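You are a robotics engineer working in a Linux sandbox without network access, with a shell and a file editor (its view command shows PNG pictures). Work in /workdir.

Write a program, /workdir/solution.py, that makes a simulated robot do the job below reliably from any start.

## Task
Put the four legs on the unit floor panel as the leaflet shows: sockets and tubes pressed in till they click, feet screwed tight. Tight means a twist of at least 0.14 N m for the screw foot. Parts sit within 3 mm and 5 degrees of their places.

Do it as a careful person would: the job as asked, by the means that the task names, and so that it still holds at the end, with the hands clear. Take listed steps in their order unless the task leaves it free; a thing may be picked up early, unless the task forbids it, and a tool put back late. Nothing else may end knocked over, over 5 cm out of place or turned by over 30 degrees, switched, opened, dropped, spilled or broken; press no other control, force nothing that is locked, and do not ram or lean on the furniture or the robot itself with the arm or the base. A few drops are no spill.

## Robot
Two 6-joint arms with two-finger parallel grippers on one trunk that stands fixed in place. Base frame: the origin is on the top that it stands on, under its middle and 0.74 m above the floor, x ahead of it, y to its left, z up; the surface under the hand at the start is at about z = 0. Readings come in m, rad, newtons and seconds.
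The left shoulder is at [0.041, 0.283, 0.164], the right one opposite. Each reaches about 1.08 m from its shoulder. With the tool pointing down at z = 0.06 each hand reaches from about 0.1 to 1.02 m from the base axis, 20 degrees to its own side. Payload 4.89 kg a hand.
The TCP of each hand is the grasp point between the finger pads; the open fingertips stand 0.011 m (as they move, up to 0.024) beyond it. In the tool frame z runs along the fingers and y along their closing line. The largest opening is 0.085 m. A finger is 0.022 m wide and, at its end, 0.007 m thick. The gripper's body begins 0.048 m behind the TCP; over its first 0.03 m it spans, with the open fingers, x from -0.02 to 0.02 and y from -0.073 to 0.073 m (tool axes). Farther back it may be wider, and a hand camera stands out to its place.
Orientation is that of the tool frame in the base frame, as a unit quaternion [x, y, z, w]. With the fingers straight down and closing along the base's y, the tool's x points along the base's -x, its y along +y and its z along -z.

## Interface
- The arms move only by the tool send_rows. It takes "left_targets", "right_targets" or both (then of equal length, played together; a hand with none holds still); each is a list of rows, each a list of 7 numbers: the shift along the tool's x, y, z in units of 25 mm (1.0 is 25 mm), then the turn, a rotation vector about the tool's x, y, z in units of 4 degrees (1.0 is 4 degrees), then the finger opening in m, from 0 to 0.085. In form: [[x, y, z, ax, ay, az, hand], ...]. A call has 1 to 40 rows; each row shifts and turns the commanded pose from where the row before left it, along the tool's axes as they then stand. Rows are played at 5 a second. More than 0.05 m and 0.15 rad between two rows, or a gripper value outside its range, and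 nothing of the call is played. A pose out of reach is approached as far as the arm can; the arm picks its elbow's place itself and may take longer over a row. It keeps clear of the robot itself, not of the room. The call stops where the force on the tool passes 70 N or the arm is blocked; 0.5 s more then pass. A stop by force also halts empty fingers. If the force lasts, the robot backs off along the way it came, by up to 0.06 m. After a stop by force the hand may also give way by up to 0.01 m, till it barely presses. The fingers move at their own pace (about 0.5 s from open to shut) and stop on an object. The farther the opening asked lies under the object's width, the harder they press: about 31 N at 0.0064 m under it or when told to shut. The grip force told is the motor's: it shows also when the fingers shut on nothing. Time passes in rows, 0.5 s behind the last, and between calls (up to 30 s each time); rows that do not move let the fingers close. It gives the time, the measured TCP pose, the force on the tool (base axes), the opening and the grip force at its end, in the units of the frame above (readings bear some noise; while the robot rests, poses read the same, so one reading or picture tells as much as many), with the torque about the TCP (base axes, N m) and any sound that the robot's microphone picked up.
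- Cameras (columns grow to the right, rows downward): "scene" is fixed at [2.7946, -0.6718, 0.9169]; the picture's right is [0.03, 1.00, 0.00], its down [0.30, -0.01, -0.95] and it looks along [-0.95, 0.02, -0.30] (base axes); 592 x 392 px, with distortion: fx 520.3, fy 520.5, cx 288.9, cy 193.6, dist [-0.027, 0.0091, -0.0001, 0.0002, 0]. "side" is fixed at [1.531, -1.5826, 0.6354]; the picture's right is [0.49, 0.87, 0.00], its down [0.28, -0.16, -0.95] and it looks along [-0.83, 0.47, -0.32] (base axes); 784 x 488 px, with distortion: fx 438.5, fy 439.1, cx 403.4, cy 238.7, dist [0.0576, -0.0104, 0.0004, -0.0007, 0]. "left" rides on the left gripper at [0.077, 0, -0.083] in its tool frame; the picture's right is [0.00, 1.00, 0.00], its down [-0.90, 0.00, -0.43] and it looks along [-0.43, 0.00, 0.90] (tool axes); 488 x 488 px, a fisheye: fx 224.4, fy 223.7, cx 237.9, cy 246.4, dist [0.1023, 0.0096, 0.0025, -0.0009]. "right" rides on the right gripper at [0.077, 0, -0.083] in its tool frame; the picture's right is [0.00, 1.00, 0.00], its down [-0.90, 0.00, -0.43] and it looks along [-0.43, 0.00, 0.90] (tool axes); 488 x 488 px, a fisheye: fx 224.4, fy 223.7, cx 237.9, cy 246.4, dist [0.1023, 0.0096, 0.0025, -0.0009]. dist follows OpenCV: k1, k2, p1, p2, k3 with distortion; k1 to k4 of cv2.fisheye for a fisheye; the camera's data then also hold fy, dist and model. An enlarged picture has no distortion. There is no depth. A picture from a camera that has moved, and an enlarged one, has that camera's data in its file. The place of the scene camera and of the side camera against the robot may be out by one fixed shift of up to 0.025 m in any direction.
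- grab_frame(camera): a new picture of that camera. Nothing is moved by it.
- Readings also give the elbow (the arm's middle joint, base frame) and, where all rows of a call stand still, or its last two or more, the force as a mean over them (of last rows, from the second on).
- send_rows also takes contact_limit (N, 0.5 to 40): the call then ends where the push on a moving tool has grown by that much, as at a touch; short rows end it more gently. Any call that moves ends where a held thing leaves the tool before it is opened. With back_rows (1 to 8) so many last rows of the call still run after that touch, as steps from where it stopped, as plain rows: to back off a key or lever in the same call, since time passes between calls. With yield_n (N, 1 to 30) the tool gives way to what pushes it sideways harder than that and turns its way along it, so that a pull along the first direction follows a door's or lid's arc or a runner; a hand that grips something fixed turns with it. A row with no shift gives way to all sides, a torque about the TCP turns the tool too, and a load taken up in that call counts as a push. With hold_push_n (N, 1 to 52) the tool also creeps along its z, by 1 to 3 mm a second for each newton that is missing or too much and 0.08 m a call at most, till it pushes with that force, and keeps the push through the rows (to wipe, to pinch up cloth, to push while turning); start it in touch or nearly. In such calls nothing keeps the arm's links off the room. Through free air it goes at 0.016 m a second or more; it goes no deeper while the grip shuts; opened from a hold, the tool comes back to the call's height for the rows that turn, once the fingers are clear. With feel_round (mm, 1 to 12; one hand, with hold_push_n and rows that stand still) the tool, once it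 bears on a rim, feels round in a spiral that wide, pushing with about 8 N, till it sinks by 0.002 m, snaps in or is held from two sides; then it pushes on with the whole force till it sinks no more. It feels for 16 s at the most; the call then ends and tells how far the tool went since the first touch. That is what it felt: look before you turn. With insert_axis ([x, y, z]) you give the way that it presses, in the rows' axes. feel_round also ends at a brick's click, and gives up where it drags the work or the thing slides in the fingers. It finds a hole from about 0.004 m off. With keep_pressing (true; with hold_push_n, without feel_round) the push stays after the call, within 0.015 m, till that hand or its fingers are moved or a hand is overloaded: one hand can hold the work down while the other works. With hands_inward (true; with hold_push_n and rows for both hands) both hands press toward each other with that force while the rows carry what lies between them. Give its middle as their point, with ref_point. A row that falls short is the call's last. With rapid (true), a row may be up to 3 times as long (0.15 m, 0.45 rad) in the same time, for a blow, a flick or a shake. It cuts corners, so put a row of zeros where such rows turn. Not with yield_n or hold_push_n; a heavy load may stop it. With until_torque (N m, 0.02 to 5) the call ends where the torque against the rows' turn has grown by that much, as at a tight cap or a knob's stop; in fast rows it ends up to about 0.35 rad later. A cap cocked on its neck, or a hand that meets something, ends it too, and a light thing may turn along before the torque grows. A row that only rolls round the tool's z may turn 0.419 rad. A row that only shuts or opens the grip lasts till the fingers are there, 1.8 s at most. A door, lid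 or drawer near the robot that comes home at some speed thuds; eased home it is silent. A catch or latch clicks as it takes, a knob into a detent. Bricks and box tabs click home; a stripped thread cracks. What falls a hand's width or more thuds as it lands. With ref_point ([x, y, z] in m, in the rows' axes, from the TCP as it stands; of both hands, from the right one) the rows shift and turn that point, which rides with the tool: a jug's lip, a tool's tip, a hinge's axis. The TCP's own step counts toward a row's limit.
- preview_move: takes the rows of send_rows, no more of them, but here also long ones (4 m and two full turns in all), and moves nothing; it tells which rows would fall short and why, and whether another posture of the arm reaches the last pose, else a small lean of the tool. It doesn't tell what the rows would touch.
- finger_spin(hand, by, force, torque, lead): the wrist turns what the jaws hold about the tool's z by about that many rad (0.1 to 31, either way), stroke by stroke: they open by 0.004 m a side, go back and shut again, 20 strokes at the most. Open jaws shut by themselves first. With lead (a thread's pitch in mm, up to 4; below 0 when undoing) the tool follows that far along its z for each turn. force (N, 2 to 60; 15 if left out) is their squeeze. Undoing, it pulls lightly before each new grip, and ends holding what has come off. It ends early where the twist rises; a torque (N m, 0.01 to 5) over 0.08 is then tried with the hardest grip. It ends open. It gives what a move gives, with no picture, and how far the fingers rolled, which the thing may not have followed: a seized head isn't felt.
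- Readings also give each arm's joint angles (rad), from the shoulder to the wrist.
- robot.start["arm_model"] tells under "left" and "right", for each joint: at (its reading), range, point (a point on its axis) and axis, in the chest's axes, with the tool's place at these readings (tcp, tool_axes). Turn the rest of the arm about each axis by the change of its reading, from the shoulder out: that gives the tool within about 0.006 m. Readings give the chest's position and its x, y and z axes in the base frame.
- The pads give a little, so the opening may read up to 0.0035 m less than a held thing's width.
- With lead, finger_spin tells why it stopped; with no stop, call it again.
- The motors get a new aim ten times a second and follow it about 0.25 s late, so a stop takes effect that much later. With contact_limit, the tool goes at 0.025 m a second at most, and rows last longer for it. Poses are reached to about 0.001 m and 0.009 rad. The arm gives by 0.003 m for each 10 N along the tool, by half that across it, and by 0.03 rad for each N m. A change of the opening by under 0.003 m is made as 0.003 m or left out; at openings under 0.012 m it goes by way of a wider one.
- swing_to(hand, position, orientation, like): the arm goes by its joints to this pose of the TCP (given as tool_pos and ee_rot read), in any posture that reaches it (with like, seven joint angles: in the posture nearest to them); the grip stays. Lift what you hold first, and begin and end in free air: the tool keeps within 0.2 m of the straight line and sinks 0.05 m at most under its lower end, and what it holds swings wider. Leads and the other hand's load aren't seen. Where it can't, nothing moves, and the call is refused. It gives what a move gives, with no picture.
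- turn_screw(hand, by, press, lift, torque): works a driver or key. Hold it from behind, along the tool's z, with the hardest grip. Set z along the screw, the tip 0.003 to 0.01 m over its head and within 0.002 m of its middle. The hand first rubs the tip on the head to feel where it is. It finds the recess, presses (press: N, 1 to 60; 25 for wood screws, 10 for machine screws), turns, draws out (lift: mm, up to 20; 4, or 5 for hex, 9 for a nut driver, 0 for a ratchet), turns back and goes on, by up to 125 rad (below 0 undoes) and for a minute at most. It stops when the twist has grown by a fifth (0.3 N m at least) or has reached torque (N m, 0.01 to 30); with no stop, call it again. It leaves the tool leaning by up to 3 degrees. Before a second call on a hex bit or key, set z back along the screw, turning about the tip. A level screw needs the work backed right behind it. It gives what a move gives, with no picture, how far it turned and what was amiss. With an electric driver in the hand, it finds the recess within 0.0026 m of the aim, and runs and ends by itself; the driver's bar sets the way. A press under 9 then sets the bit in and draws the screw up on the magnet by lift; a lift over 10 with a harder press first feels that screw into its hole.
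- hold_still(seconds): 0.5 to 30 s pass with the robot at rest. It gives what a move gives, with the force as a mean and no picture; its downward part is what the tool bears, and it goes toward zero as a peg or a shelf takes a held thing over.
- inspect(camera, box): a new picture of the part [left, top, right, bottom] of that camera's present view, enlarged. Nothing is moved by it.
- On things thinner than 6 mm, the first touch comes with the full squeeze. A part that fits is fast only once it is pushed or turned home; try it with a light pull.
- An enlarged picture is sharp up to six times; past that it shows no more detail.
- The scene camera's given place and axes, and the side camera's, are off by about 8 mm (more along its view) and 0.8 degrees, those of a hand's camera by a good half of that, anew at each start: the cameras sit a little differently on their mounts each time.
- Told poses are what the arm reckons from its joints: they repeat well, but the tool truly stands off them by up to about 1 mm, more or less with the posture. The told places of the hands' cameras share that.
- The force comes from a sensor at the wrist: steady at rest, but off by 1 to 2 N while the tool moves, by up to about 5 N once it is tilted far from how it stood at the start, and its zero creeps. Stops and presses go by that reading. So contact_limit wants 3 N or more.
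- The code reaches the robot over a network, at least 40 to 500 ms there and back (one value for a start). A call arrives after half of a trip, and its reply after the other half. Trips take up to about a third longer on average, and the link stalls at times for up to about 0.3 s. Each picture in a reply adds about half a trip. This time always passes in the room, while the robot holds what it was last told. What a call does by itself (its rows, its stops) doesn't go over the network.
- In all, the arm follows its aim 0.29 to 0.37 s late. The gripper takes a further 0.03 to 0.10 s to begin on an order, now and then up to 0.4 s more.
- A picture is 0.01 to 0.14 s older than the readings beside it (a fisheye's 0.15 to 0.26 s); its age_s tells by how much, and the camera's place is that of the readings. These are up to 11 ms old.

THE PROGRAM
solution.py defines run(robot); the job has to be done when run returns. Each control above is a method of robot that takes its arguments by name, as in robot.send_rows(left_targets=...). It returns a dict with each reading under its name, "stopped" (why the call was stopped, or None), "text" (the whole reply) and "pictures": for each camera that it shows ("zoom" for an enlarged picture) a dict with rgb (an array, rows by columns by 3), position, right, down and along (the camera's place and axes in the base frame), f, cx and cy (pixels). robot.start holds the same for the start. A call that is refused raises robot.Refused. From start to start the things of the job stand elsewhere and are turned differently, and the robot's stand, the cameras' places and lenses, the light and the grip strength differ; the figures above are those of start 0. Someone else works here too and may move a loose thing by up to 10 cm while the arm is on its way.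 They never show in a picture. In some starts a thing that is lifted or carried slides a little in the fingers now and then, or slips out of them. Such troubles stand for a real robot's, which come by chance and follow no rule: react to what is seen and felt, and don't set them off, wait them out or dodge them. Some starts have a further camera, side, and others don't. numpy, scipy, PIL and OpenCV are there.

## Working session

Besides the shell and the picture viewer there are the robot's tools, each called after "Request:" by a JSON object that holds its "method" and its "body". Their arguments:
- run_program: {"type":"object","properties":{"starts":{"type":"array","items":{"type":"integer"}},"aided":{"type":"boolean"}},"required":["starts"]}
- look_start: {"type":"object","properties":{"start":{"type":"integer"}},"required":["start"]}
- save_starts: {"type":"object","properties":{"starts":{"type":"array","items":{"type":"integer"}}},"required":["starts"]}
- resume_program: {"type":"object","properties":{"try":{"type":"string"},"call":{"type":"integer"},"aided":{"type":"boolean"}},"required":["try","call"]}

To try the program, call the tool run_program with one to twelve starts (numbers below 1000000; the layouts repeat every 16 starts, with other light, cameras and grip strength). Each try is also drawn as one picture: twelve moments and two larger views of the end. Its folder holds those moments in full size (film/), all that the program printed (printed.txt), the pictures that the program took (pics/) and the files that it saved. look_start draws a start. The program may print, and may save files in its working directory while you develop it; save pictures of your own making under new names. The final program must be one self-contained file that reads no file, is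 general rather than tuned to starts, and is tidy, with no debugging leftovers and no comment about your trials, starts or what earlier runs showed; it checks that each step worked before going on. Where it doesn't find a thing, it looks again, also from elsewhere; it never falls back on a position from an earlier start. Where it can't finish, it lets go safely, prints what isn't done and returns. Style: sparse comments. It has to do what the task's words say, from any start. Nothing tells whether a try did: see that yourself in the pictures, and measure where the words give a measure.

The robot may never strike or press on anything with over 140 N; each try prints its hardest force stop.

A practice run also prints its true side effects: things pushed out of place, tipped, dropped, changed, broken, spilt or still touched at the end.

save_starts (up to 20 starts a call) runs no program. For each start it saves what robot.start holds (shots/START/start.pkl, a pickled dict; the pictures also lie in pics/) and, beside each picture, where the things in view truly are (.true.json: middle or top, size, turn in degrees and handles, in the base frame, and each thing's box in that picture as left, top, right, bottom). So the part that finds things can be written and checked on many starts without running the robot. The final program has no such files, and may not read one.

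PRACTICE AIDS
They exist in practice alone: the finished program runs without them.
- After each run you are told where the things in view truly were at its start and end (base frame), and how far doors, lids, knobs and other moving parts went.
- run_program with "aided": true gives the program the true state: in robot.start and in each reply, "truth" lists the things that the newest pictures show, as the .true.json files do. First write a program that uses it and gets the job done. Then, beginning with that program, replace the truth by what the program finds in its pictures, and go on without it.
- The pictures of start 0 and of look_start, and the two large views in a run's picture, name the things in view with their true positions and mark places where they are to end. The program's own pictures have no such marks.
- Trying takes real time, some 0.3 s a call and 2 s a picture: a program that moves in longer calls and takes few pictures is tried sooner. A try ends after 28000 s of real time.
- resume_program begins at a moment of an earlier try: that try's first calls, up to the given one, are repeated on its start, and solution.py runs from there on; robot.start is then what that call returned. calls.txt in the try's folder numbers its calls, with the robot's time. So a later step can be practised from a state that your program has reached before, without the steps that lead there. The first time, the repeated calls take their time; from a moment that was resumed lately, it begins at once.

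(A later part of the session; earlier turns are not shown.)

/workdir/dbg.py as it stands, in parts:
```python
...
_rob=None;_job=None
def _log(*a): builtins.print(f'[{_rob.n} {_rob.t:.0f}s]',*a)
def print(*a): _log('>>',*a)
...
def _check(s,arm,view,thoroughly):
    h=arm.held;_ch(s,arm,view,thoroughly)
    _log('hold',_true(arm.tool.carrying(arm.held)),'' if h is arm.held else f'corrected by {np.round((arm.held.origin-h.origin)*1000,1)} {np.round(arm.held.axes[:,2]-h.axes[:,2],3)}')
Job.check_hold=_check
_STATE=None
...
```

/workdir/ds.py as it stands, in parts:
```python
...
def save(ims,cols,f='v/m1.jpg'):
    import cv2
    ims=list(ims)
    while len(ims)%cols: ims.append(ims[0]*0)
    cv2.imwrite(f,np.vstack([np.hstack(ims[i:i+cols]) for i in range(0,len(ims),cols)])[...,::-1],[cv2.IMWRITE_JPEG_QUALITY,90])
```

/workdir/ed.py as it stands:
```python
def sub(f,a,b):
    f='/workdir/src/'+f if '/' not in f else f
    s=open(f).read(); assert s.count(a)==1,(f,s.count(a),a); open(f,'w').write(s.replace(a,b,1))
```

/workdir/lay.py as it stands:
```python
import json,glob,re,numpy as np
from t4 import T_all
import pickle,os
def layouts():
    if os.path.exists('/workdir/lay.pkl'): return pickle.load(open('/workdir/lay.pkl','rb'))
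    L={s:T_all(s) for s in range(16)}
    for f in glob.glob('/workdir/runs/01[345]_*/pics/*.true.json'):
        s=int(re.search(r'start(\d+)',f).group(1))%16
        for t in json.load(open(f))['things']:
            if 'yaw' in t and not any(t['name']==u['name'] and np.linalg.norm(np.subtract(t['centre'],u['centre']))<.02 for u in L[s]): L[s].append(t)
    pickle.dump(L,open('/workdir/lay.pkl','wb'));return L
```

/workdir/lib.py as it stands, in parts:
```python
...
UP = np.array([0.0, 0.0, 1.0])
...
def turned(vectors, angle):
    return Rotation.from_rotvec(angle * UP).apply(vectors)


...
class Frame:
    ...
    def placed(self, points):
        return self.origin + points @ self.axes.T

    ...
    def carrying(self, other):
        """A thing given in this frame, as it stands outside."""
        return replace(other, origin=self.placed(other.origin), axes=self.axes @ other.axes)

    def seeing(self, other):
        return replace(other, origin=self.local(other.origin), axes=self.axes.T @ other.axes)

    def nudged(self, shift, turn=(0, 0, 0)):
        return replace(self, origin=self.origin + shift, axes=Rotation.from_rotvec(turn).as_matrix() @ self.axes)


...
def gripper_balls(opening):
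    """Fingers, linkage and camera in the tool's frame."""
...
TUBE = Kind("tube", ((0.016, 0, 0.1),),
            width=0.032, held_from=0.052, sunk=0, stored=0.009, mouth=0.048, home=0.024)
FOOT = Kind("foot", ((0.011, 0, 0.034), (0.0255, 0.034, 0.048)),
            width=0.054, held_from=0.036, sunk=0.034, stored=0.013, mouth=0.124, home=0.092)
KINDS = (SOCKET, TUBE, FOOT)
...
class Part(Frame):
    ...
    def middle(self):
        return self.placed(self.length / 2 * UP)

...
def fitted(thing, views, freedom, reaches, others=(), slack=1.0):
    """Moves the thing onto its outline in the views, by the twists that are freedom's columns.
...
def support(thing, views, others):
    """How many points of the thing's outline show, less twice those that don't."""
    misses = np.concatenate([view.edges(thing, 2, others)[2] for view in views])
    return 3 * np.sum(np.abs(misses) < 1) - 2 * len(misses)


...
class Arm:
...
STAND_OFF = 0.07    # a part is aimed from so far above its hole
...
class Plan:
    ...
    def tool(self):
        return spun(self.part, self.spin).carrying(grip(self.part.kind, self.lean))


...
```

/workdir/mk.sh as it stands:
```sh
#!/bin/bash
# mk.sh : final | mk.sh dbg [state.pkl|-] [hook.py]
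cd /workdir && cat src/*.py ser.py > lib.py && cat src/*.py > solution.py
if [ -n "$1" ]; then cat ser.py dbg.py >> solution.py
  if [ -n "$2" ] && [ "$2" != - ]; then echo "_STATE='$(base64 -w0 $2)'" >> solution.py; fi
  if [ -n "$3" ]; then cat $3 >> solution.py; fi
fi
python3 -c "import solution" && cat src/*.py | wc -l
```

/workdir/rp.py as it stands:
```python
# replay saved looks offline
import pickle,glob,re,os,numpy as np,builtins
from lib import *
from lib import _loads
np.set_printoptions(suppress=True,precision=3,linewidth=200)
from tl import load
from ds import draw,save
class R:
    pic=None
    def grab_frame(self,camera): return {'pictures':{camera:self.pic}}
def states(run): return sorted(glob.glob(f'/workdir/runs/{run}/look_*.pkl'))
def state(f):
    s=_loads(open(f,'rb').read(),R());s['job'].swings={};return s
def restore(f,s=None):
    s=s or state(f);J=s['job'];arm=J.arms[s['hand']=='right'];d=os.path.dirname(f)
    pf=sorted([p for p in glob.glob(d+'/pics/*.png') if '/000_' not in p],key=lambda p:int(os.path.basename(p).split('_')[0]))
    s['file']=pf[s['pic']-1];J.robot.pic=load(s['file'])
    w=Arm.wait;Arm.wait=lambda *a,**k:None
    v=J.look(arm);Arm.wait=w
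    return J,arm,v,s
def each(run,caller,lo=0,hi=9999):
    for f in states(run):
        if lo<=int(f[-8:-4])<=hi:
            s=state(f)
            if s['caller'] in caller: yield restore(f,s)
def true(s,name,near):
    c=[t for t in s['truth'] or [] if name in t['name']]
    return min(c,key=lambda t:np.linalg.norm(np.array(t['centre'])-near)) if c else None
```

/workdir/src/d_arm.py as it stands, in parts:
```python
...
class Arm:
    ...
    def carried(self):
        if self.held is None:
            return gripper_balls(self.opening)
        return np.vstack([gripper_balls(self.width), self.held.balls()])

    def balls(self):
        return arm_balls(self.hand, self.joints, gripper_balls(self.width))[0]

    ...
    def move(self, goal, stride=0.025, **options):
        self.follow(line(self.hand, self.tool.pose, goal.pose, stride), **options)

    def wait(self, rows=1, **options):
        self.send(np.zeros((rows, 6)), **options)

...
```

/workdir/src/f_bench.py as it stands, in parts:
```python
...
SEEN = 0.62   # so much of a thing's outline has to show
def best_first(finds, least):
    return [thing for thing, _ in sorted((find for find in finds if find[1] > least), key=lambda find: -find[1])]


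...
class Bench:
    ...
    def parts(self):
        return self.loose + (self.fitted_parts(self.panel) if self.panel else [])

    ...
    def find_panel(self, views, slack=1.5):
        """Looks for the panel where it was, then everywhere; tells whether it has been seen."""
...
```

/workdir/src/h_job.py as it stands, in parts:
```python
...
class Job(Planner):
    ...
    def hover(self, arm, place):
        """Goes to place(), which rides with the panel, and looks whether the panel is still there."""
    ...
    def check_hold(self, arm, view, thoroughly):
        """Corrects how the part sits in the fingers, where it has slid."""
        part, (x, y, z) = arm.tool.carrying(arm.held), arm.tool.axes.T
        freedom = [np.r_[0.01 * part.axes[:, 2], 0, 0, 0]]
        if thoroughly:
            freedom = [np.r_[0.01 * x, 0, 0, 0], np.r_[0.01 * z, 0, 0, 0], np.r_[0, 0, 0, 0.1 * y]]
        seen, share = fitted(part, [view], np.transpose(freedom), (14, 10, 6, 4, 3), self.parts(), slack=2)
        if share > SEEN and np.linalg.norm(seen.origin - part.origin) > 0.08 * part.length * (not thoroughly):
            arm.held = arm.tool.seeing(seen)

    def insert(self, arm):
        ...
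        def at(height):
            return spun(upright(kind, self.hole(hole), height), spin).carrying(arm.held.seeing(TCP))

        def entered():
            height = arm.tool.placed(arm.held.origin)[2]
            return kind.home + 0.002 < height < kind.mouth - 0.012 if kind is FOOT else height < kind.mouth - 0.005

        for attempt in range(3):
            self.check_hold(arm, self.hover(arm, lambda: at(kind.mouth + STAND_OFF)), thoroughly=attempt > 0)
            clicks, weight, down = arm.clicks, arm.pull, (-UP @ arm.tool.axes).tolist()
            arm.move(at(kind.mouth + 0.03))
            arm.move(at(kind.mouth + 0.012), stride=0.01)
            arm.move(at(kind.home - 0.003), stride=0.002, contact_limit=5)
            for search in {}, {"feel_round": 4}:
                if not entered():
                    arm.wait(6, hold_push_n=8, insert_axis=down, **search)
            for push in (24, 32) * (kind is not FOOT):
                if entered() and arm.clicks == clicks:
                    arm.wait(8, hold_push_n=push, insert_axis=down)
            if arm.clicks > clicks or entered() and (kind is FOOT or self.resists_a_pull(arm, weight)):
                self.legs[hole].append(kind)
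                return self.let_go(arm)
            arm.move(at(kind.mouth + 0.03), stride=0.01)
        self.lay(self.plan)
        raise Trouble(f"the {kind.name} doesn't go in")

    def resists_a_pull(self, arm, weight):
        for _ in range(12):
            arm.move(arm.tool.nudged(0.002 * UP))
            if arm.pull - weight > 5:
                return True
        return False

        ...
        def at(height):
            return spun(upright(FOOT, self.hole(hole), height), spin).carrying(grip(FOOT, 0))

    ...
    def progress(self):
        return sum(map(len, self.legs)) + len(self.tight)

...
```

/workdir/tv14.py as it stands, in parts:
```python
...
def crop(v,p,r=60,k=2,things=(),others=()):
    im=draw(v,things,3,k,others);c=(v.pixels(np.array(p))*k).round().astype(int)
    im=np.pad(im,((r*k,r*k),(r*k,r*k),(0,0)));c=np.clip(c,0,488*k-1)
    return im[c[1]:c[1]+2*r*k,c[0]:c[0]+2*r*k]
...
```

```bash
cd /workdir && cat ds.py tv14.py | head -70; ls runs/030_start144/look_02[23]*; ls runs/030_start144/pics | head -30
```

```text
# offline dataset helpers
import glob,re,os,json,numpy as np
from tl import load
from lay import layouts
def src(*names):
    g={}
    exec(compile(''.join(open('/workdir/src/'+n).read() for n in names),'src','exec'),g)
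    return g
S=0.437;C=np.sqrt(1-S*S)
CAM=np.array([[0,1,0],[-C,0,-S],[-S,0,C]]).T
def tool(p):
    A=np.array([p['right'],p['down'],p['along']]).T@CAM.T
    u,_,v=np.linalg.svd(A);A=u@v
    return p['position']-A@[0.077,0,-0.083],A
def pics(run):
    out=[]
    for f in sorted(glob.glob(f'/workdir/runs/{run}/pics/*_left.png')+glob.glob(f'/workdir/runs/{run}/pics/*_right.png')):
        if '/000_' in f: continue
        p=load(f);p['hand']='left' if 'left' in os.path.basename(f) else 'right';p['file']=f
        out.append(p)
    return out
RUNS=['015_start96','015_start98','015_start100','015_start103','015_start105','015_start110','015_start107','015_start111','014_start24','014_start13']
def lay(run): return layouts()[int(re.search(r'start(\d+)',run).group(1))%16]
def views(g,run,mounts):
    P=pics(run);V=[]
    home={}
    for p in P:
        t,A=tool(p);p['q']=g['joint_angles'](p['hand'],g['pose_of'](t,A))[0];p['A']=A;p['t']=t
    G=g['gripper_balls'](0.085)
    for k,p in enumerate(P):
        own=g['balls'](p['t']+G[:,:3]@p['A'].T,0);own[:,3]=G[:,3]+0.003
        palm=g['balls'](p['t']+np.array([[0,y,z] for y in(-.05,-.025,0,.025,.05) for z in(-.07,-.09)])@p['A'].T,0.022)
        B=[own,g['MAST'],*g['PEDESTAL'].values()]
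        if not np.isnan(p['q'][0]): B.append(g['arm_balls'](p['hand'],p['q'],G)[0][:46])
        oq=[o['q'] for o in P[:8] if o['hand']!=p['hand'] and not np.isnan(o['q'][0])]
        if k<8 and oq:
            q=np.mean(oq,0);q[3:5]=1.2,np.pi/2;q[1:3]=-0.2,1.4
            B.append(g['arm_balls']('left' if p['hand']=='right' else 'right',q,G)[0])
        v=g['View'](p,p['A'],mounts[p['hand']],np.vstack(B));v.hand=p['hand'];v.file=p['file'];V.append(v)
    return V
ALL=('a_geometry.py','b_things.py','c_vision.py','d_arm.py')
def draw(v,things,reach=4,k=1,others=()):
    import cv2
    a=v.rgb.copy();a[v.depth<2]=a[v.depth<2]*0.8+[0,30,0]
    a=cv2.resize(a.clip(0,255).astype(np.uint8),None,fx=k,fy=k,interpolation=cv2.INTER_CUBIC)
    for th in things:
        P,N,m=v.edges(th,reach,others)
        for p,mm in zip((v.pixels(P)+.5)*k-.5,m):
            col=(255,0,0) if np.isnan(mm) else (0,255,0) if abs(mm)<1 else (255,255,0) if mm>0 else (0,200,255)
            cv2.circle(a,tuple(np.round(p*8).astype(int)),8,col,-1,cv2.LINE_AA,3)
    return a
def save(ims,cols,f='v/m1.jpg'):
    import cv2
    ims=list(ims)
    while len(ims)%cols: ims.append(ims[0]*0)
    cv2.imwrite(f,np.vstack([np.hstack(ims[i:i+cols]) for i in range(0,len(ims),cols)])[...,::-1],[cv2.IMWRITE_JPEG_QUALITY,90])
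from rp import *
import sys,cv2
def crop(v,p,r=60,k=2,things=(),others=()):
    im=draw(v,things,3,k,others);c=(v.pixels(np.array(p))*k).round().astype(int)
    im=np.pad(im,((r*k,r*k),(r*k,r*k),(0,0)));c=np.clip(c,0,488*k-1)
    return im[c[1]:c[1]+2*r*k,c[0]:c[0]+2*r*k]
def odd(J,s):
    out=[]
    for t in s['truth']:
        k=[k for k in KINDS if k.name in t['name']]
        if k:
            c=np.array(t['centre'])
            if not any(np.linalg.norm(p.middle-c)<0.0045 and not p.fallen for p in J.parts() if p.kind is k[0]): out.append(t)
    return out
runs/030_start144/look_0226.pkl
runs/030_start144/look_0233.pkl
202_right.json
202_right.png
205_right.json
205_right.png
208_right.json
208_right.png
212_right.json
212_right.png
215_right.json
215_right.png
219_right.json
219_right.png
222_right.json
222_right.png
225_right.json
225_right.png
229_right.json
229_right.png
236_right.json
236_right.png
246_right.json
246_right.png
253_right.json
253_right.png
264_right.json
264_right.png
271_right.json
271_right.png
282_right.json
282_right.png
```

```bash
cd /workdir && cat > tv26.py <<'EOF'
from tv14 import *
ims=[]
for f in sys.argv[1:]:
    J,arm,v,s=restore(f)
    part=arm.tool.carrying(arm.held)
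    fr=np.transpose([np.r_[0.01 * part.axes[:, 2], 0, 0, 0]])
    seen,share=fitted(part,[v],fr,(14,10,6,4,3),J.parts(),slack=2)
    builtins.print(s['file'],share,seen.origin-part.origin,support(part,[v],J.parts()),support(seen,[v],J.parts()))
    p=part.placed(0.02*UP)
    ims+=[crop(v,p,50,4),crop(v,p,50,4,[part],J.parts()),crop(v,p,50,4,[seen],J.parts())]
save(ims,3)
EOF
python3 tv26.py runs/030_start144/look_0233.pkl runs/030_start144/look_0267.pkl
```

```text
runs/030_start144/pics/271_right.png 1.0 [-0.     0.     0.002] 26 29
runs/030_start144/pics/308_right.png 1.0 [ 0.     0.    -0.004] 22 38
```

View /workdir/v/m1.jpg

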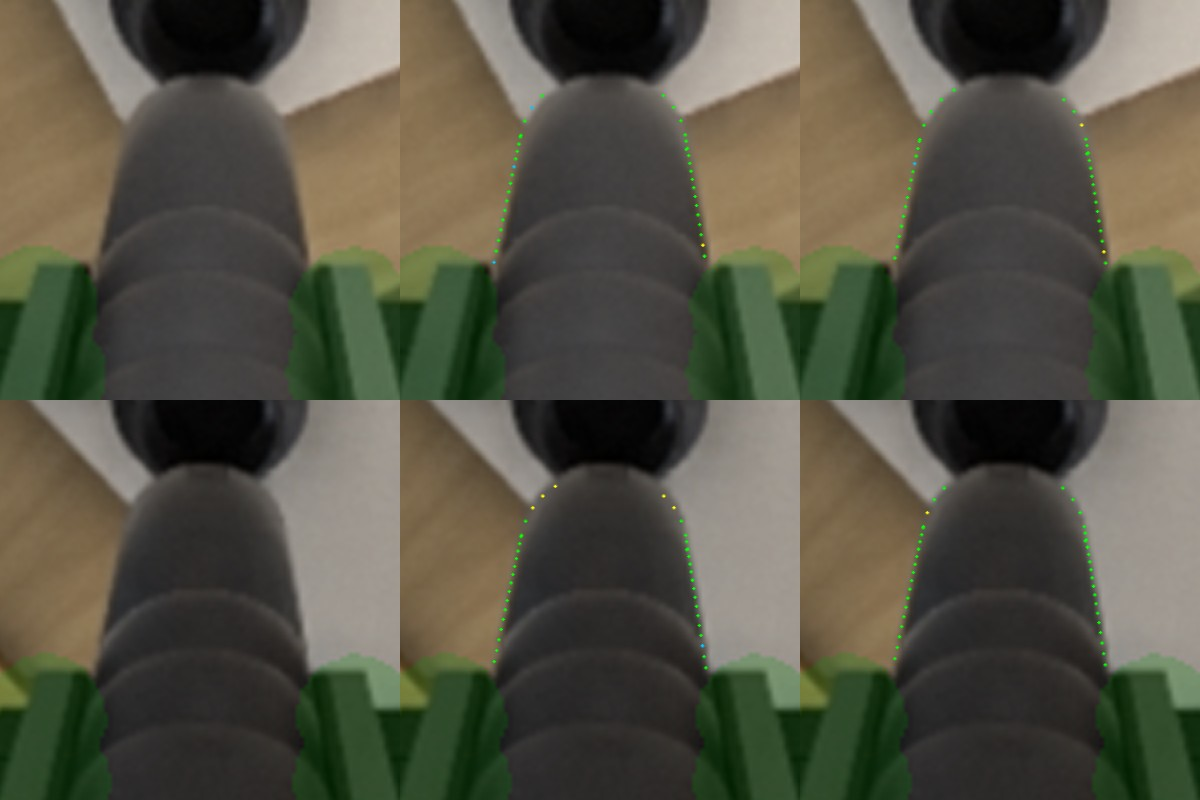

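```bash
cd /workdir && cat > tv27.py <<'EOF'
from tv14 import *
rows=[]
for run in sys.argv[1:]:
    run=run.replace('runs/','')
    for J,arm,v,s in each(run,['hover']):
        if not arm.held: continue
        J.find_panel([v])
        part=arm.tool.carrying(arm.held);t=true(s,part.kind.name,part.middle)
        if not t: continue
        fr=np.transpose([np.r_[0.01 * part.axes[:, 2], 0, 0, 0]])
        seen,share=fitted(part,[v],fr,(14,10,6,4,3),J.parts(),slack=2)
        sh=np.arange(-0.03,0.0301,0.002);su=np.array([support(part.nudged(b*part.axes[:,2]),[v],J.parts()) for b in sh])
        real=(t['centre'][2]-part.middle[2])*1000
        d=(seen.origin-part.origin)[2]*1000;gain=support(seen,[v],J.parts())-support(part,[v],J.parts())
        if abs(real)>2 or abs(d)>2.5 or gain>8: builtins.print(run,s['n'],part.kind.name,f'real {real:.1f} fit {d:.1f} share {share:.2f} gain {gain} | scan {sh[su.argmax()]*1000:.0f} gain {su.max()-su[15]}',flush=True)
        rows.append(1)
builtins.print(len(rows))
EOF
timeout 560 python3 tv27.py runs/025* runs/026* runs/027* runs/028* runs/029* runs/030* 2>&1 | tail -40
```

```text
025_start122 325 foot real 0.3 fit 0.8 share 0.88 gain 12 | scan 0 gain 0
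025_start122 402 foot real -0.1 fit 1.4 share 0.82 gain 39 | scan 2 gain 27
025_start122 479 foot real -0.5 fit -1.5 share 0.75 gain 27 | scan -2 gain 21
025_start127 118 socket real -0.0 fit 0.6 share 1.00 gain 21 | scan 0 gain 0
025_start127 172 tube real -0.0 fit -1.4 share 0.85 gain 12 | scan 20 gain 21
025_start127 189 tube real -0.1 fit 15.7 share 0.94 gain 9 | scan 16 gain 10
025_start127 222 foot real 0.3 fit 0.6 share 0.83 gain 16 | scan 0 gain 0
025_start127 363 foot real 1.1 fit 2.6 share 0.74 gain 36 | scan 2 gain 24
025_start127 433 foot real 0.6 fit 0.8 share 0.79 gain 15 | scan 0 gain 0
026_start129 119 socket real 0.3 fit 0.4 share 1.00 gain 12 | scan 0 gain 0
026_start129 221 socket real 0.9 fit 0.8 share 1.00 gain 33 | scan 0 gain 0
026_start129 239 socket real -0.4 fit -0.7 share 0.60 gain 15 | scan 30 gain 27
026_start129 255 tube real -0.3 fit 7.6 share 0.21 gain 13 | scan 18 gain 25
026_start129 273 tube real -0.1 fit 4.1 share 0.56 gain 20 | scan 30 gain 26
026_start129 325 tube real 2.8 fit 5.0 share 0.35 gain 1 | scan 30 gain 23
026_start129 412 foot real 0.2 fit 1.0 share 0.78 gain 9 | scan 0 gain 0
026_start129 480 foot real 0.6 fit 0.8 share 0.83 gain 18 | scan 0 gain 0
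026_start139 182 socket real -0.4 fit 0.4 share 0.95 gain 12 | scan 0 gain 0
026_start139 220 socket real -0.0 fit 1.4 share 0.95 gain 30 | scan 2 gain 27
026_start139 339 tube real 1.5 fit 1.1 share 1.00 gain 13 | scan 4 gain 10
026_start139 355 tube real -0.3 fit 0.9 share 0.97 gain 30 | scan 2 gain 27
026_start139 389 tube real -0.5 fit -1.4 share 0.97 gain 27 | scan 30 gain 38
026_start143 170 socket real 2.1 fit 1.9 share 1.00 gain 45 | scan 2 gain 48
026_start143 222 socket real 0.4 fit 1.5 share 0.98 gain 47 | scan 2 gain 32
026_start143 315 tube real 0.0 fit 5.0 share 0.64 gain -1 | scan 6 gain 7
026_start143 335 tube real -0.3 fit 10.5 share 1.00 gain 7 | scan 4 gain 18
026_start143 484 foot real -0.2 fit 1.7 share 0.79 gain 11 | scan 2 gain 11
026_start143 596 foot real -0.5 fit 2.2 share 0.88 gain 15 | scan 30 gain 14
029_start144 115 socket real -0.2 fit 0.8 share 1.00 gain 25 | scan 0 gain 0
029_start144 148 socket real 0.4 fit 0.6 share 1.00 gain 20 | scan 0 gain 0
029_start150 101 socket real 0.4 fit 0.4 share 1.00 gain 15 | scan 0 gain 0
029_start150 150 tube real 0.4 fit 12.1 share 0.97 gain -14 | scan -2 gain 0
029_start150 182 tube real 0.2 fit 1.0 share 0.96 gain 17 | scan 0 gain 0
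029_start150 200 tube real -24.2 fit -14.8 share 0.71 gain -21 | scan -24 gain 13
030_start144 200 socket real 0.1 fit 1.0 share 1.00 gain 35 | scan 2 gain 3
030_start144 216 tube real -0.0 fit 4.4 share 1.00 gain 23 | scan 4 gain 26
030_start144 233 tube real -0.6 fit 11.5 share 0.97 gain -9 | scan 2 gain 4
030_start144 250 tube real 0.6 fit 1.6 share 1.00 gain 9 | scan 2 gain 9
030_start144 267 tube real -4.8 fit -3.8 share 1.00 gain 16 | scan -2 gain 18
86
```

```bash
cd /workdir && grep -n -A9 '^\[200 ' runs/029_start150/printed.txt | cut -c1-200; grep -h 'hold err' runs/0[2-3]*/printed.txt | grep corrected | cut -c1-120
```

```text
36:[200 433s] hold err [-0.2 -0.3  9.5] tilt 1 corrected by [10.4 -0.1 10.5] [-0.  0. -0.]
37-[203 438s]    l cont=5 p=[ 0.6361 -0.0859  0.1476] F=[-0.3  0.  -3.3] Tz=0.01 w=0.0304 the force on the tool changed by as  
38-[204 440s]    l hold=8 p=[ 0.6365 -0.086   0.1474] F=[0.2 0.6 7.6] Tz=-0.05 w=0.0304  
39-[205 451s]    l hold=8 feel=4 p=[ 0.6393 -0.0879  0.1246] F=[-0.5  0.8 -3. ] Tz=-0.06 w=0.0304 it sank and bears again, or is held  ['left : [0.0028, -0.0018, -0.0228]']
40-[206 453s]    l hold=24 p=[ 0.6384 -0.087   0.1227] F=[-5.1  6.8 24. ] Tz=0.01 w=0.0304  ['heard: snap']
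41-[208 457s] pick foot [0.3014 0.1855 0.037 ] left spin 0 lean -0 hole 1 cost 0.15
42-[218 477s] hold err [-0.1 -0.2  0.4] tilt 0 
43-[221 485s]    l cont=5 p=[0.5188 0.0378 0.1598] F=[0.5 0.1 1.2] Tz=0.03 w=0.0541 the force on the tool changed by as  
44-[223 488s] screw hole 1
45-[232 511s]    l hold=4 unti=0.08 p=[0.5192 0.0376 0.1486] F=[0.9 3.7 2.7] Tz=0.06 w=0.0528  
[197 390s] hold err [-1.6  0.1  6.4] corrected by [-0.  0. -7.] [ 0. -0.  0.]
[213 420s] hold err [-0.6 -0.2  5.1] corrected by [-0. -0. -5.] [-0. -0. -0.]
[169 329s] hold err [ 1.9 -0.8 -4. ] corrected by [-0.   0.   4.5] [ 0. -0. -0.]
[169 372s] hold err [-1.4  0.8  7.2] corrected by [-0.  -0.  -6.7] [ 0.  0. -0.]
[155 303s] hold err [ 0.2 -0.9  3.7] corrected by [-0.  -0.  -4.4] [0. 0. 0.]
[196 360s] hold err [ -7.5  -0.  -11.5] corrected by [13.5  0.   2.9] [-0.086  0.     0.004]
[109 248s] hold err [ 1.3  0.5 -1.5] corrected by [-0.  -0.  -5.2] [-0. -0. -0.]
[223 525s] hold err [ 1.4  0.6 -1.9] corrected by [-0.  -0.  -5.1] [ 0.  0. -0.]
[335 676s] hold err [ 0.6 -0.9 10.8] tilt 0 corrected by [ -0.   -0.  -10.5] [-0. -0. -0.]
[150 327s] hold err [ 0.4  0.8 11.7] tilt 0 corrected by [ -0.    0.1 -12.1] [-0.  0. -0.]
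[200 433s] hold err [-0.2 -0.3  9.5] tilt 1 corrected by [10.4 -0.1 10.5] [-0.  0. -0.]
[233 501s] hold err [-0.2 -0.2 12.1] tilt 0 corrected by [  0.    0.  -11.5] [-0. -0.  0.]
```

```bash
cd /workdir && python3 tv26.py runs/029_start150/look_0200.pkl runs/026_start129/look_0255.pkl runs/026_start143/look_0335.pkl
```

```text
runs/029_start150/pics/239_left.png 0.7101449275362319 [ 0.    -0.    -0.015] -3 -24
runs/026_start129/pics/294_left.png 0.20588235294117646 [-0.     0.     0.008] -71 -56
runs/026_start143/pics/378_left.png 1.0 [-0.     0.     0.011] 0 7
```

View /workdir/v/m1.jpg

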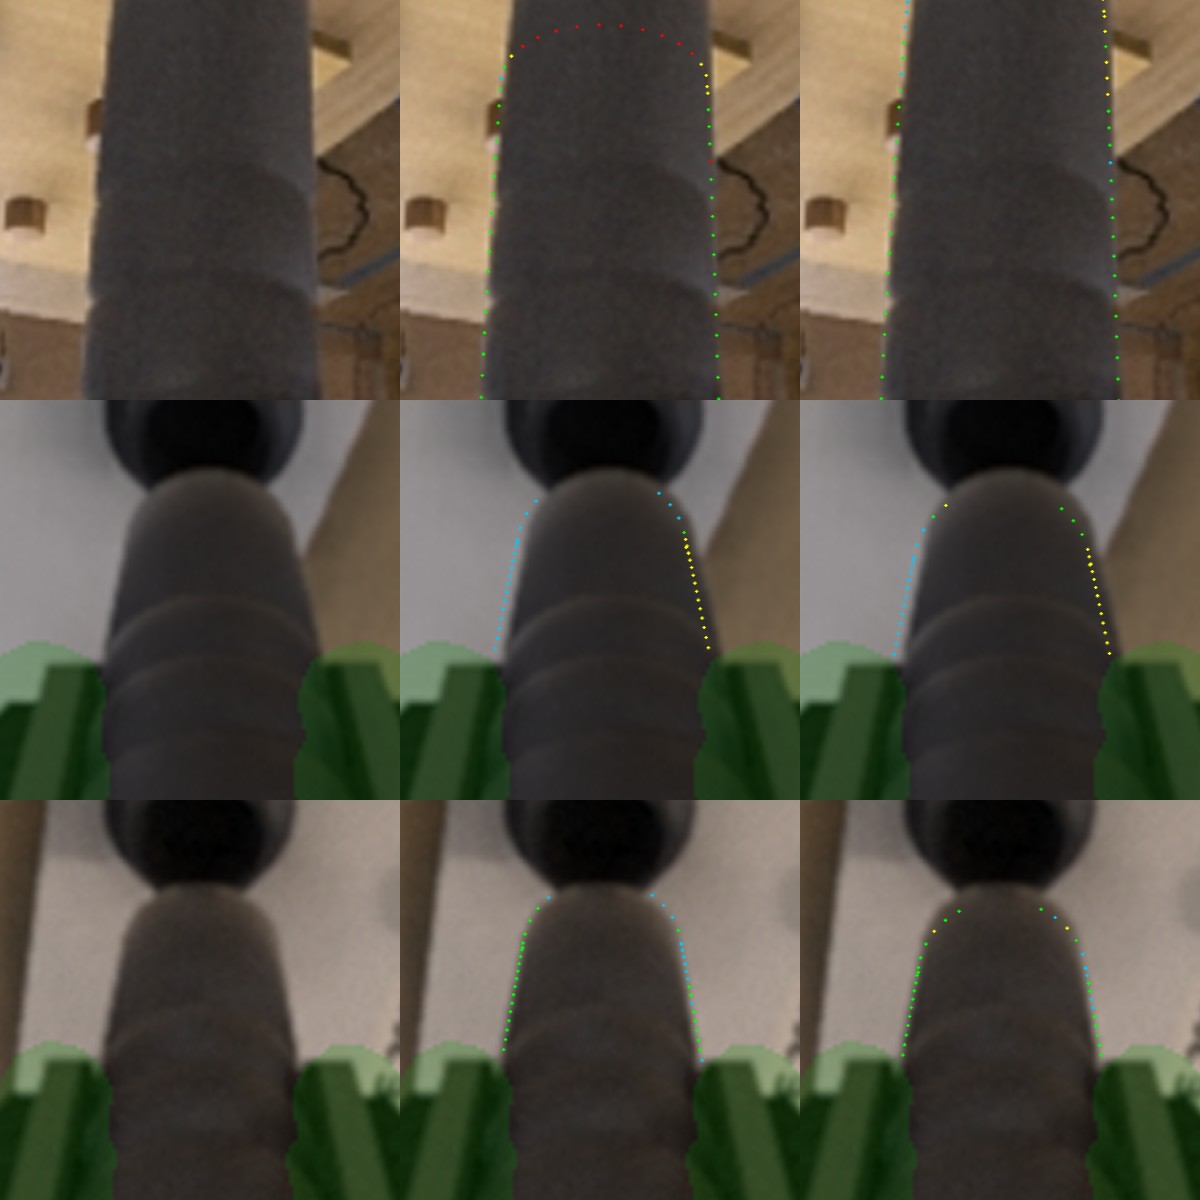

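```bash
cd /workdir && grep -h 'feel=' runs/*/printed.txt | cut -c1-230 | tail -22; grep -rh -o -E 'it sank[^"]{0,200}' runs/*/calls.txt runs/*/printed.txt | cut -c1-200 | sort | uniq -c | sort -rn | head -5; head -5 runs/029_start150/calls.txt | cut -c1-300
```

```text
[188 364s]    l hold=8 feel=4 p=[ 0.478  -0.2075  0.1018] F=[1.  0.5 2.1] Tz=-0.02 w=0.0319 it sank and bears again, or is held  ['left : [0.0008, -0.0001, -0.0226]']
[90 172s]    l hold=8 feel=4 p=[ 0.3758 -0.1089  0.0517] F=[-0.8 -0.5  1.7] Tz=0.02 w=0.0399 it sank and bears again, or is held  ['left : [-0.0008, -0.0005, -0.0087]']
[445 874s]    l hold=8 feel=4 p=[ 0.5204 -0.2214  0.1598] F=[-1.6  1.7  6.8] Tz=0.01 w=0.0539  ['left : [0.0001, 0.0007, -0.0006]']
[141 265s]    l hold=8 feel=4 p=[ 0.5561 -0.1803  0.0517] F=[-0.1  0.3  1.1] Tz=-0.04 w=0.0403 it sank and bears again, or is held  ['left : [-0.0008, -0.0002, -0.0086]']
[191 374s]    l hold=8 feel=4 p=[ 0.5633 -0.1852  0.1014] F=[-0.7  0.8  1.8] Tz=-0.02 w=0.0317 it sank and bears again, or is held  ['left : [0.0028, -0.0022, -0.0227]']
[195 358s]    l hold=8 feel=4 p=[0.6432 0.1767 0.0996] F=[-0.4  0.   1.5] Tz=-0.02 w=0.0312 it sank and bears again, or is held  ['left : [0.002, -0.0015, -0.0229]']
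[109 222s]    r hold=8 feel=4 p=[ 0.6495 -0.3069  0.0487] F=[0.2 0.1 2.4] Tz=-0.01 w=0.0416 it sank and bears again, or is held  ['right : [-0.0006, 0.0003, -0.0095]']
[187 359s]    l hold=8 feel=4 p=[ 0.6333 -0.0398  0.1016] F=[-0.1 -0.5  1.7] Tz=0.01 w=0.032 it sank and bears again, or is held  ['left : [0.0016, 0.0001, -0.0227]']
[205 394s]    l hold=8 feel=4 p=[ 0.5034 -0.1746  0.102 ] F=[-1.8 -0.5  0. ] Tz=0.11 w=0.0308 it sank and bears again, or is held  ['left : [0.001, -0.0009, -0.0227]']
[90 192s]    r hold=8 feel=4 p=[ 0.3825 -0.1072  0.0498] F=[-0.5 -0.4  1. ] Tz=0.0 w=0.0413 it sank and bears again, or is held  ['right : [-0.0003, -0.0003, -0.009]']
[210 418s]    l hold=8 feel=4 p=[ 0.6733 -0.0328  0.1001] F=[ 0.9 -2.9  2.6] Tz=0.28 w=0.0304 it sank and bears again, or is held  ['left : [0.0028, -0.0007, -0.0229]']
[228 468s]    l hold=8 feel=4 p=[ 0.4188 -0.0297  0.1589] F=[ 0.1 -4.7  9.6] Tz=0.04 w=0.0527  ['left : [-0.0015, 0.0025, -0.0005]']
[106 239s]    l hold=8 feel=4 p=[ 0.6442 -0.1345  0.0527] F=[3.6 0.9 1.4] Tz=-0.22 w=0.0413 it sank and bears again, or is held  ['left : [-0.0004, 0.0002, -0.009]']
[260 526s]    l hold=8 feel=4 p=[0.5107 0.05   0.0997] F=[1.5 1.5 1.3] Tz=0.03 w=0.0307 it sank and bears again, or is held  ['left : [-0.0003, -0.002, -0.0225]']
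[278 564s]    l hold=8 feel=4 p=[ 0.3647 -0.0712  0.0999] F=[0.8 0.3 1.5] Tz=0.02 w=0.0314 it sank and bears again, or is held  ['left : [-0.0008, -0.001, -0.0223]']
[366 749s]    l hold=8 feel=4 p=[0.5093 0.0527 0.1597] F=[4.7 3.2 6.5] Tz=-0.01 w=0.054  ['left : [0.0006, -0.0001, -0.0001]']
[417 866s]    l hold=8 feel=4 p=[ 0.3612 -0.0623  0.1593] F=[-6.6  2.6  9. ] Tz=0.0 w=0.0536  ['left : [-0.0006, 0.002, -0.0001]']
[225 550s]    r hold=8 feel=4 p=[ 0.6804 -0.1266  0.049 ] F=[0.  0.2 1.5] Tz=-0.03 w=0.0412 it sank and bears again, or is held  ['right : [0.0001, 0.0, -0.0091]']
[394 954s]    l hold=8 feel=4 p=[ 0.6789 -0.1268  0.1019] F=[-0.9  0.4  0.9] Tz=-0.01 w=0.0307 it sank and bears again, or is held  ['left : [0.0014, -0.0019, -0.0226]']
[356 717s]    l hold=8 feel=4 p=[0.658  0.1578 0.1021] F=[-0.7  0.9  1.4] Tz=0.0 w=0.0316 it sank and bears again, or is held  ['left : [0.0008, -0.0004, -0.0225]']
[601 1295s]    l hold=8 feel=4 p=[0.5265 0.2756 0.1626] F=[-0.9  1.4  2.8] Tz=0.16 w=0.0541 it sank and bears again, or is held  ['left : [-0.002, -0.0011, -0.0194]']
[205 451s]    l hold=8 feel=4 p=[ 0.6393 -0.0879  0.1246] F=[-0.5  0.8 -3. ] Tz=-0.06 w=0.0304 it sank and bears again, or is held  ['left : [0.0028, -0.0018, -0.0228]']
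      1 it sank and bears again, or is held from two sides; the commanded pose is now the measured one ['the left tool went since the first touch: [0.0011, -0.0031, -0.0123]', 'heard: snap']
      1 it sank and bears again, or is held from two sides; the commanded pose is now the measured one ['the left tool went since the first touch: [0.0005, -0.0025, -0.0197]']
      1 it sank and bears again, or is held from two sides; the commanded pose is now the measured one ['the left tool went since the first touch: [-0.003, -0.0009, -0.0246]', 'heard: snap']
      1 it sank and bears again, or is held from two sides; the commanded pose is now the measured one ['the left tool went since the first touch: [-0.0018, -0.0021, -0.0125]', 'heard: snap']
      1 it sank and bears again, or is held from two sides; the commanded pose is now the measured one ['the left tool went since the first touch: [-0.0015, 0.003, -0.0123]', 'heard: snap']
1 1.4 s send_rows
2 3.4 s send_rows
3 4.9 s send_rows
4 7.0 s send_rows
5 8.7 s send_rows
```

```bash
cd /workdir && cat > e9.py <<'EOF'
from ed import sub
sub('h_job.py','''        """Corrects how the part sits in the fingers, where it has slid."""
        part, (x, y, z) = arm.tool.carrying(arm.held), arm.tool.axes.T
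        freedom = [np.r_[0.01 * part.axes[:, 2], 0, 0, 0]]
        if thoroughly:
            freedom = [np.r_[0.01 * x, 0, 0, 0], np.r_[0.01 * z, 0, 0, 0], np.r_[0, 0, 0, 0.1 * y]]
        seen, share = fitted(part, [view], np.transpose(freedom), (14, 10, 6, 4, 3), self.parts(), slack=2)
        if share > SEEN and np.linalg.norm(seen.origin - part.origin) > 0.08 * part.length * (not thoroughly):
            arm.held = arm.tool.seeing(seen)
''','''        """Corrects how the part sits in the fingers, where it has slid down or, if thoroughly, turned."""
        part, (x, y, _) = arm.tool.carrying(arm.held), arm.tool.axes.T
        freedom = [np.r_[0.02 * part.axes[:, 2], 0, 0, 0], np.r_[0.002 * y, 0, 0, 0]]
        freedom += [np.r_[0.01 * x, 0, 0, 0], np.r_[0, 0, 0, 0.1 * y]] * thoroughly
        guesses = (part.nudged(-share * part.length * part.axes[:, 2]) for share in (0, 0.15, 0.3))
        finds = [fitted(guess, [view], np.transpose(freedom), (10, 6, 4, 3), self.parts(), slack=2) for guess in guesses]
        for seen in best_first(finds, SEEN)[:1]:
            if thoroughly or seen.origin[2] < part.origin[2] - 0.004:
                arm.held = arm.tool.seeing(seen)
                arm.held.origin[1] = 0
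''')
EOF
python3 e9.py; ./mk.sh dbg; cat > tv27.py <<'EOF'
from tv14 import *
import copy
E={k:[] for k in KINDS}
for run in sys.argv[1:]:
    run=run.replace('runs/','')
    for J,arm,v,s in each(run,['hover']):
        if not arm.held: continue
        J.find_panel([v])
        part=arm.tool.carrying(arm.held);t=true(s,part.kind.name,part.middle)
        if not t: continue
        real=(t['centre'][2]-part.middle[2])*1000;h=arm.held
        J.check_hold(arm,v,False);a=arm.tool.carrying(arm.held);c=arm.held is not h;arm.held=h
        J.check_hold(arm,v,True);b=arm.tool.carrying(arm.held);c2=arm.held is not h
        if abs(real)>2.5 or c: builtins.print(run,s['n'],part.kind.name,f'real {real:.1f} fit {(a.origin-part.origin)[2]*1000:.1f} thorough {(b.origin-part.origin)*1000} {np.degrees(np.arccos(b.axes[2,2])):.1f}',flush=True)
        E[part.kind].append([c2,np.linalg.norm((b.origin-part.origin)[:2])*1000,(b.origin-part.origin)[2]*1000-real,np.degrees(np.arccos(min(1,b.axes[2,2])))])
for k,e in E.items(): e=np.abs(np.array(e));builtins.print(k.name,len(e),e[:,0].mean(),np.percentile(e[:,1:],[50,90,100],0).T.round(1).tolist())
EOF
timeout 560 python3 tv27.py runs/025* runs/026* runs/027* runs/028* runs/029* runs/030* 2>&1 | tail -40
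```

```text
1531
026_start129 325 tube real 2.8 fit 0.0 thorough [ 0.63  -0.623 -0.174] 1.8
029_start150 200 tube real -24.2 fit -24.4 thorough [  1.296  -0.209 -24.806] 1.8
030_start144 267 tube real -4.8 fit -9.7 thorough [ 0.319 -0.001 -4.292] 0.5
socket 31 1.0 [[0.4, 0.9, 1.3], [0.3, 0.7, 1.3], [0.5, 1.5, 3.9]]
tube 28 1.0 [[0.7, 2.4, 4.1], [0.8, 10.4, 15.3], [1.0, 2.2, 6.1]]
foot 27 1.0 [[1.1, 2.8, 4.8], [0.7, 2.3, 2.7], [2.4, 3.7, 5.1]]
```

```bash
cd /workdir && cat > e9.py <<'EOF'
from ed import sub
sub('h_job.py','''        """Corrects how the part sits in the fingers, where it has slid down or, if thoroughly, turned."""''','''        """Corrects for a part that has slid down in the fingers or, if thoroughly, turned; tells whether it shows."""''')
sub('h_job.py','''        for seen in best_first(finds, SEEN)[:1]:
            if thoroughly or seen.origin[2] < part.origin[2] - 0.004:
                arm.held = arm.tool.seeing(seen)
                arm.held.origin[1] = 0
''','''        seen = next(iter(best_first(finds, SEEN)), None)
        if seen and (thoroughly or seen.origin[2] < part.origin[2] - 0.004):
            arm.held = arm.tool.seeing(seen)
            arm.held.origin[1] = 0
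        return bool(seen)
''')
sub('h_job.py','''            self.check_hold(arm, self.hover(arm, lambda: at(kind.mouth + STAND_OFF)), thoroughly=attempt > 0)
            clicks, weight, down = arm.clicks, arm.pull, (-UP @ arm.tool.axes).tolist()
            arm.move(at(kind.mouth + 0.03))
            arm.move(at(kind.mouth + 0.012), stride=0.01)
            arm.move(at(kind.home - 0.003), stride=0.002, contact_limit=5)
            for search in {}, {"feel_round": 4}:
                if not entered():
                    arm.wait(6, hold_push_n=8, insert_axis=down, **search)
            for push in (24, 32) * (kind is not FOOT):
                if entered() and arm.clicks == clicks:
                    arm.wait(8, hold_push_n=push, insert_axis=down)
            if arm.clicks > clicks or entered() and (kind is FOOT or self.resists_a_pull(arm, weight)):
''','''            view = self.hover(arm, lambda: at(kind.mouth + STAND_OFF))
            at_any_height = self.check_hold(arm, view, thoroughly=attempt > 0) and attempt > 0
            clicks, weight, down = arm.clicks, arm.pull, (-UP @ arm.tool.axes).tolist()
            arm.move(at(kind.mouth + 0.4 * arm.held.length))
            arm.move(at(kind.home - 0.003 - 0.01 * attempt), stride=0.002, contact_limit=5)
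            for search in {}, {"feel_round": 4}:
                if at_any_height or not entered():
                    arm.wait(6, hold_push_n=8, insert_axis=down, **search)
            for push in (24, 32) * (kind is not FOOT):
                if (at_any_height or entered()) and arm.clicks == clicks:
                    arm.wait(8, hold_push_n=push, insert_axis=down)
            if entered() if kind is FOOT else arm.clicks > clicks or self.resists_a_pull(arm, weight):
''')
sub('h_job.py','''            arm.move(at(kind.mouth + 0.03), stride=0.01)
        self.lay''','''            arm.move(at(kind.mouth + STAND_OFF), stride=0.01)
        self.lay''')
sub('d_arm.py','''        return np.vstack([gripper_balls(self.width), self.held.balls()])''','''        slid = self.held.nudged(-0.25 * self.held.length * self.held.axes[:, 2])
        return np.vstack([gripper_balls(self.width), self.held.balls(), slid.balls()])''')
EOF
python3 e9.py; sed -i 's/h=arm.held;_ch(s,arm,view,thoroughly)/h=arm.held;r=_ch(s,arm,view,thoroughly)/; s/^Job.check_hold=_check/    return r\nJob.check_hold=_check/' dbg.py; ./mk.sh dbg; cat h1.py h2.py | head -60; ls runs/029_start150/step_*| head -14
```

```text
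1533
def _work(job):
    try: job.step()
    except Trouble as t: print(t, _rob.last['text'])
Job.work=_work;Job.leave=lambda s:None
# test hook: drop parts on purpose
_P_DROP=0.5;_drop={'at':None};_rng=None
_pk=Job.pick
def _pick(s,p):
    global _rng
    if _rng is None: _rng=np.random.default_rng(int(abs(s.arms[0].mount[0])*1e7))
    _drop['at']=None
    if not p.part.fallen and _rng.random()<_P_DROP: _drop['at']=_rng.uniform(0.01,0.45)
    _pk(s,p)
Job.pick=_pick
_fo=Arm.follow
def _follow(s,path,**o):
    if s.held and _drop['at'] is not None and not o and not np.isnan(path).any():
        d=np.r_[0,np.cumsum(np.linalg.norm(np.diff(skeleton(s.hand,path)[1],axis=0),axis=1))]
        if d[-1]>_drop['at']:
            k=int(np.searchsorted(d,_drop['at']));_drop['at']=None
            _fo(s,path[:k+1])
            part=s.tool.carrying(s.held);_log('>> DROP',part.kind.name,part.middle)
            z=[0]*6;s.call(s.robot.send_rows,**{s.hand+'_targets':[z+[min(s.width+0.012,.085)]]*4+[z+[0]]*4})
            s.wait();return
        _drop['at']-=d[-1]
    _fo(s,path,**o)
Arm.follow=_follow
Job.screw=lambda s,h:s.tight.add(h)
runs/029_start150/step_0000.pkl
runs/029_start150/step_0075.pkl
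runs/029_start150/step_0091.pkl
runs/029_start150/step_0107.pkl
runs/029_start150/step_0124.pkl
runs/029_start150/step_0140.pkl
runs/029_start150/step_0156.pkl
runs/029_start150/step_0172.pkl
runs/029_start150/step_0188.pkl
runs/029_start150/step_0208.pkl
runs/029_start150/step_0223.pkl
runs/029_start150/step_0293.pkl
runs/029_start150/step_0308.pkl
runs/029_start150/step_0366.pkl
```

```bash
cd /workdir && cat > e9.py <<'EOF'
from ed import sub
sub('h_job.py',''' - 0.003 - 0.01 * attempt), stride''',''' - 0.003), stride''')
EOF
python3 e9.py; cat > h4.py <<'EOF'
# hook: deaf robot; a slide that the first look misses
_rd=Arm.read
def _read(s,r):
    c=s.clicks;_rd(s,r);s.clicks=c
Arm.read=_read
_rp=Job.resists_a_pull
def _pull(s,arm,w):
    z=arm.tool.origin[2];r=_rp(s,arm,w);_log('>> pull',r,round(arm.tool.origin[2]-z,4),arm.pull-w,[(t['name'][-6:],t['centre'][2]) for t in _rob.truth if 'panel' in t['name']]);return r
Job.resists_a_pull=_pull
_c2=Job.check_hold;_n=[0]
def _chk(s,arm,v,thoroughly):
    if not thoroughly and arm.held.kind is TUBE and _n[0]==0:
        _n[0]=1;arm.held=arm.held.nudged(0.02*arm.held.axes[:,2]);return True
    return _c2(s,arm,v,thoroughly)
Job.check_hold=_chk
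Job.undone=lambda s:['x']*(s.progress()<6)
EOF
./mk.sh dbg runs/029_start150/step_0107.pkl h4.py
```

```text
1533
```

Request:
{"method": "resume_program", "body": {"try": "runs/029_start150", "call": 107, "aided": true}}

```text
start 150: the program ran to its end; ended at 507 s after 129 calls; force stops 0; side effects: none; picture: runs/031_start150/film.png
truly, at the start (base frame, m): unit floor panel middle [0.518, -0.094, 0.009], turned 136.0 degrees; leg socket middle [0.738, -0.381, 0.032], turned 132.0 degrees; leg tube middle [0.879, -0.253, 0.059], turned 132.0 degrees; screw foot middle [0.316, 0.05, 0.037], turned 139.0 degrees; leg socket middle [0.671, -0.307, 0.032], turned 132.0 degrees; leg tube middle [0.442, 0.193, 0.059], turned 139.0 degrees; screw foot middle [0.241, 0.116, 0.037], turned 139.0 degrees; leg socket middle [0.806, -0.319, 0.032], turned 132.0 degrees; leg tube middle [0.812, -0.179, 0.059], turned 132.0 degrees; screw foot middle [0.377, 0.119, 0.037], turned 139.0 degrees; leg socket middle [0.739, -0.245, 0.032], turned 132.0 degrees; leg tube middle [0.366, 0.259, 0.059], turned 139.0 degrees; screw foot middle [0.302, 0.185, 0.037], turned 139.0 degrees; unit floor leaflet middle [0.295, -0.324, 0.133], turned 124.0 degrees; unit floor parts board middle [0.779, -0.277, 0.013], turned 132.0 degrees; unit floor parts board middle [0.345, 0.158, 0.023], turned 139.0 degrees
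truly, at the end (base frame, m): unit floor panel middle [0.516, -0.09, 0.009], turned 135.0 degrees; leg socket middle [0.511, -0.222, 0.027], turned 41.0 degrees; leg tube middle [0.879, -0.253, 0.059], turned 132.0 degrees; screw foot middle [0.316, 0.05, 0.037], turned 139.0 degrees; leg socket middle [0.384, -0.094, 0.027], turned 132.0 degrees; leg tube middle [0.519, 0.04, 0.074], turned 114.0 degrees; screw foot middle [0.241, 0.116, 0.037], turned 139.0 degrees; leg socket middle [0.646, -0.088, 0.027], turned 147.0 degrees; leg tube middle [0.812, -0.179, 0.059], turned 132.0 degrees; screw foot middle [0.377, 0.119, 0.037], turned 139.0 degrees; leg socket middle [0.519, 0.04, 0.027], turned 152.0 degrees; leg tube middle [0.384, -0.094, 0.074], turned 95.0 degrees; screw foot middle [0.302, 0.185, 0.037], turned 139.0 degrees
0.5245 -0.2189  0.0498] F=[-1.3  2.7 23.7] Tz=-0.16 w=0.0416  
[125 275s]    l hold=32 p=[ 0.5241 -0.2189  0.0487] F=[-4.3  3.9 31.5] Tz=-0.06 w=0.0416  ['heard: snap']
[132 283s] >> pull True 0.0016 6.4 [(' panel', 0.009)]
[134 286s] pick socket [ 0.8069 -0.3188  0.032 ] left spin 315 lean 45 hole 0 cost 3.68
[144 307s] hold err [-0.9  0.3 -0.2] tilt 0 
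[146 313s]    l cont=5 p=[ 0.6387 -0.084   0.0508] F=[ 0.   0.1 -1.7] Tz=0.0 w=0.0403 the force on the tool changed by as  
[147 316s]    l hold=24 p=[ 0.6384 -0.0841  0.0489] F=[-0.6  3.1 22.6] Tz=-0.15 w=0.0403  ['heard: snap']
[148 318s]    l hold=32 p=[ 0.6385 -0.084   0.0468] F=[-1.9  3.9 31.4] Tz=-0.26 w=0.0403  
[159 331s] >> pull True 0.001 6.0 [(' panel', 0.009)]
[161 334s] pick tube [0.4411 0.1942 0.059 ] left spin 345 lean -0 hole 1 cost 0.06
[173 362s]    l cont=5 p=[0.5194 0.0365 0.0993] F=[0.2 0.  1.3] Tz=0.01 w=0.0317 the force on the tool changed by as  
[174 364s]    l hold=8 p=[0.5196 0.0364 0.0992] F=[-0.7  0.9  7.9] Tz=0.02 w=0.0317  
[175 381s]    l hold=8 feel=4 p=[0.5198 0.0366 0.0978] F=[-3.4 -5.2  8.9] Tz=0.0 w=0.0304  ['left : [0.0, 0.0002, -0.0014]']
[187 395s] >> pull False 0.0199 0.4 [(' panel', 0.009)]
[191 399s] hold err [ 0.1 -0.1  2.4] tilt 1 corrected by [-0.4 -0.1 16.6] [ 0.004 -0.    -0.   ]
[193 408s]    l cont=5 p=[0.5195 0.0369 0.098 ] F=[1.  0.2 1.4] Tz=0.02 w=0.0304 the force on the tool changed by as  
[194 410s]    l hold=8 p=[0.5198 0.0368 0.0978] F=[0.  0.5 7.5] Tz=0.02 w=0.0304  
[195 428s]    l hold=8 feel=4 p=[0.5197 0.0373 0.0972] F=[ 3.3 -4.3  7.7] Tz=0.02 w=0.0304  ['left : [0.0001, 0.0005, -0.0006]']
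[196 430s]    l hold=24 p=[0.5202 0.0367 0.0962] F=[ 0.5 -4.  21.7] Tz=0.02 w=0.0304  ['heard: snap']
[197 433s]    l hold=32 p=[0.5198 0.0367 0.0899] F=[-2.3 -1.8 30.4] Tz=0.11 w=0.0304  
[206 443s] >> pull True 0.0015 5.2 [(' panel', 0.009)]
[208 446s] pick tube [0.366  0.2597 0.059 ] left spin 0 lean -0 hole 2 cost 0.26
[219 469s] hold err [-0.1  0.3 -0.2] tilt 0 
[221 479s]    l cont=5 p=[ 0.385  -0.0954  0.1002] F=[ 0.2 -2.3  0.6] Tz=0.02 w=0.0307 the force on the tool changed by as  
[222 481s]    l hold=24 p=[ 0.385  -0.0956  0.0979] F=[-3.8  0.4 21.9] Tz=-0.17 w=0.0307  ['heard: snap']
[223 484s]    l hold=32 p=[ 0.3856 -0.096   0.0904] F=[-5.6  0.5 30.7] Tz=-0.22 w=0.0307  
[231 493s] >> pull True 0.0007 5.3 [(' panel', 0.009)]
[235 501s]    l cont=10 p=[ 0.3841 -0.0948  0.212 ] F=[ 0.4 -0.3 -0.8] Tz=0.01 w=0.0752  
[236 507s] >> done
[236 507s] end
```

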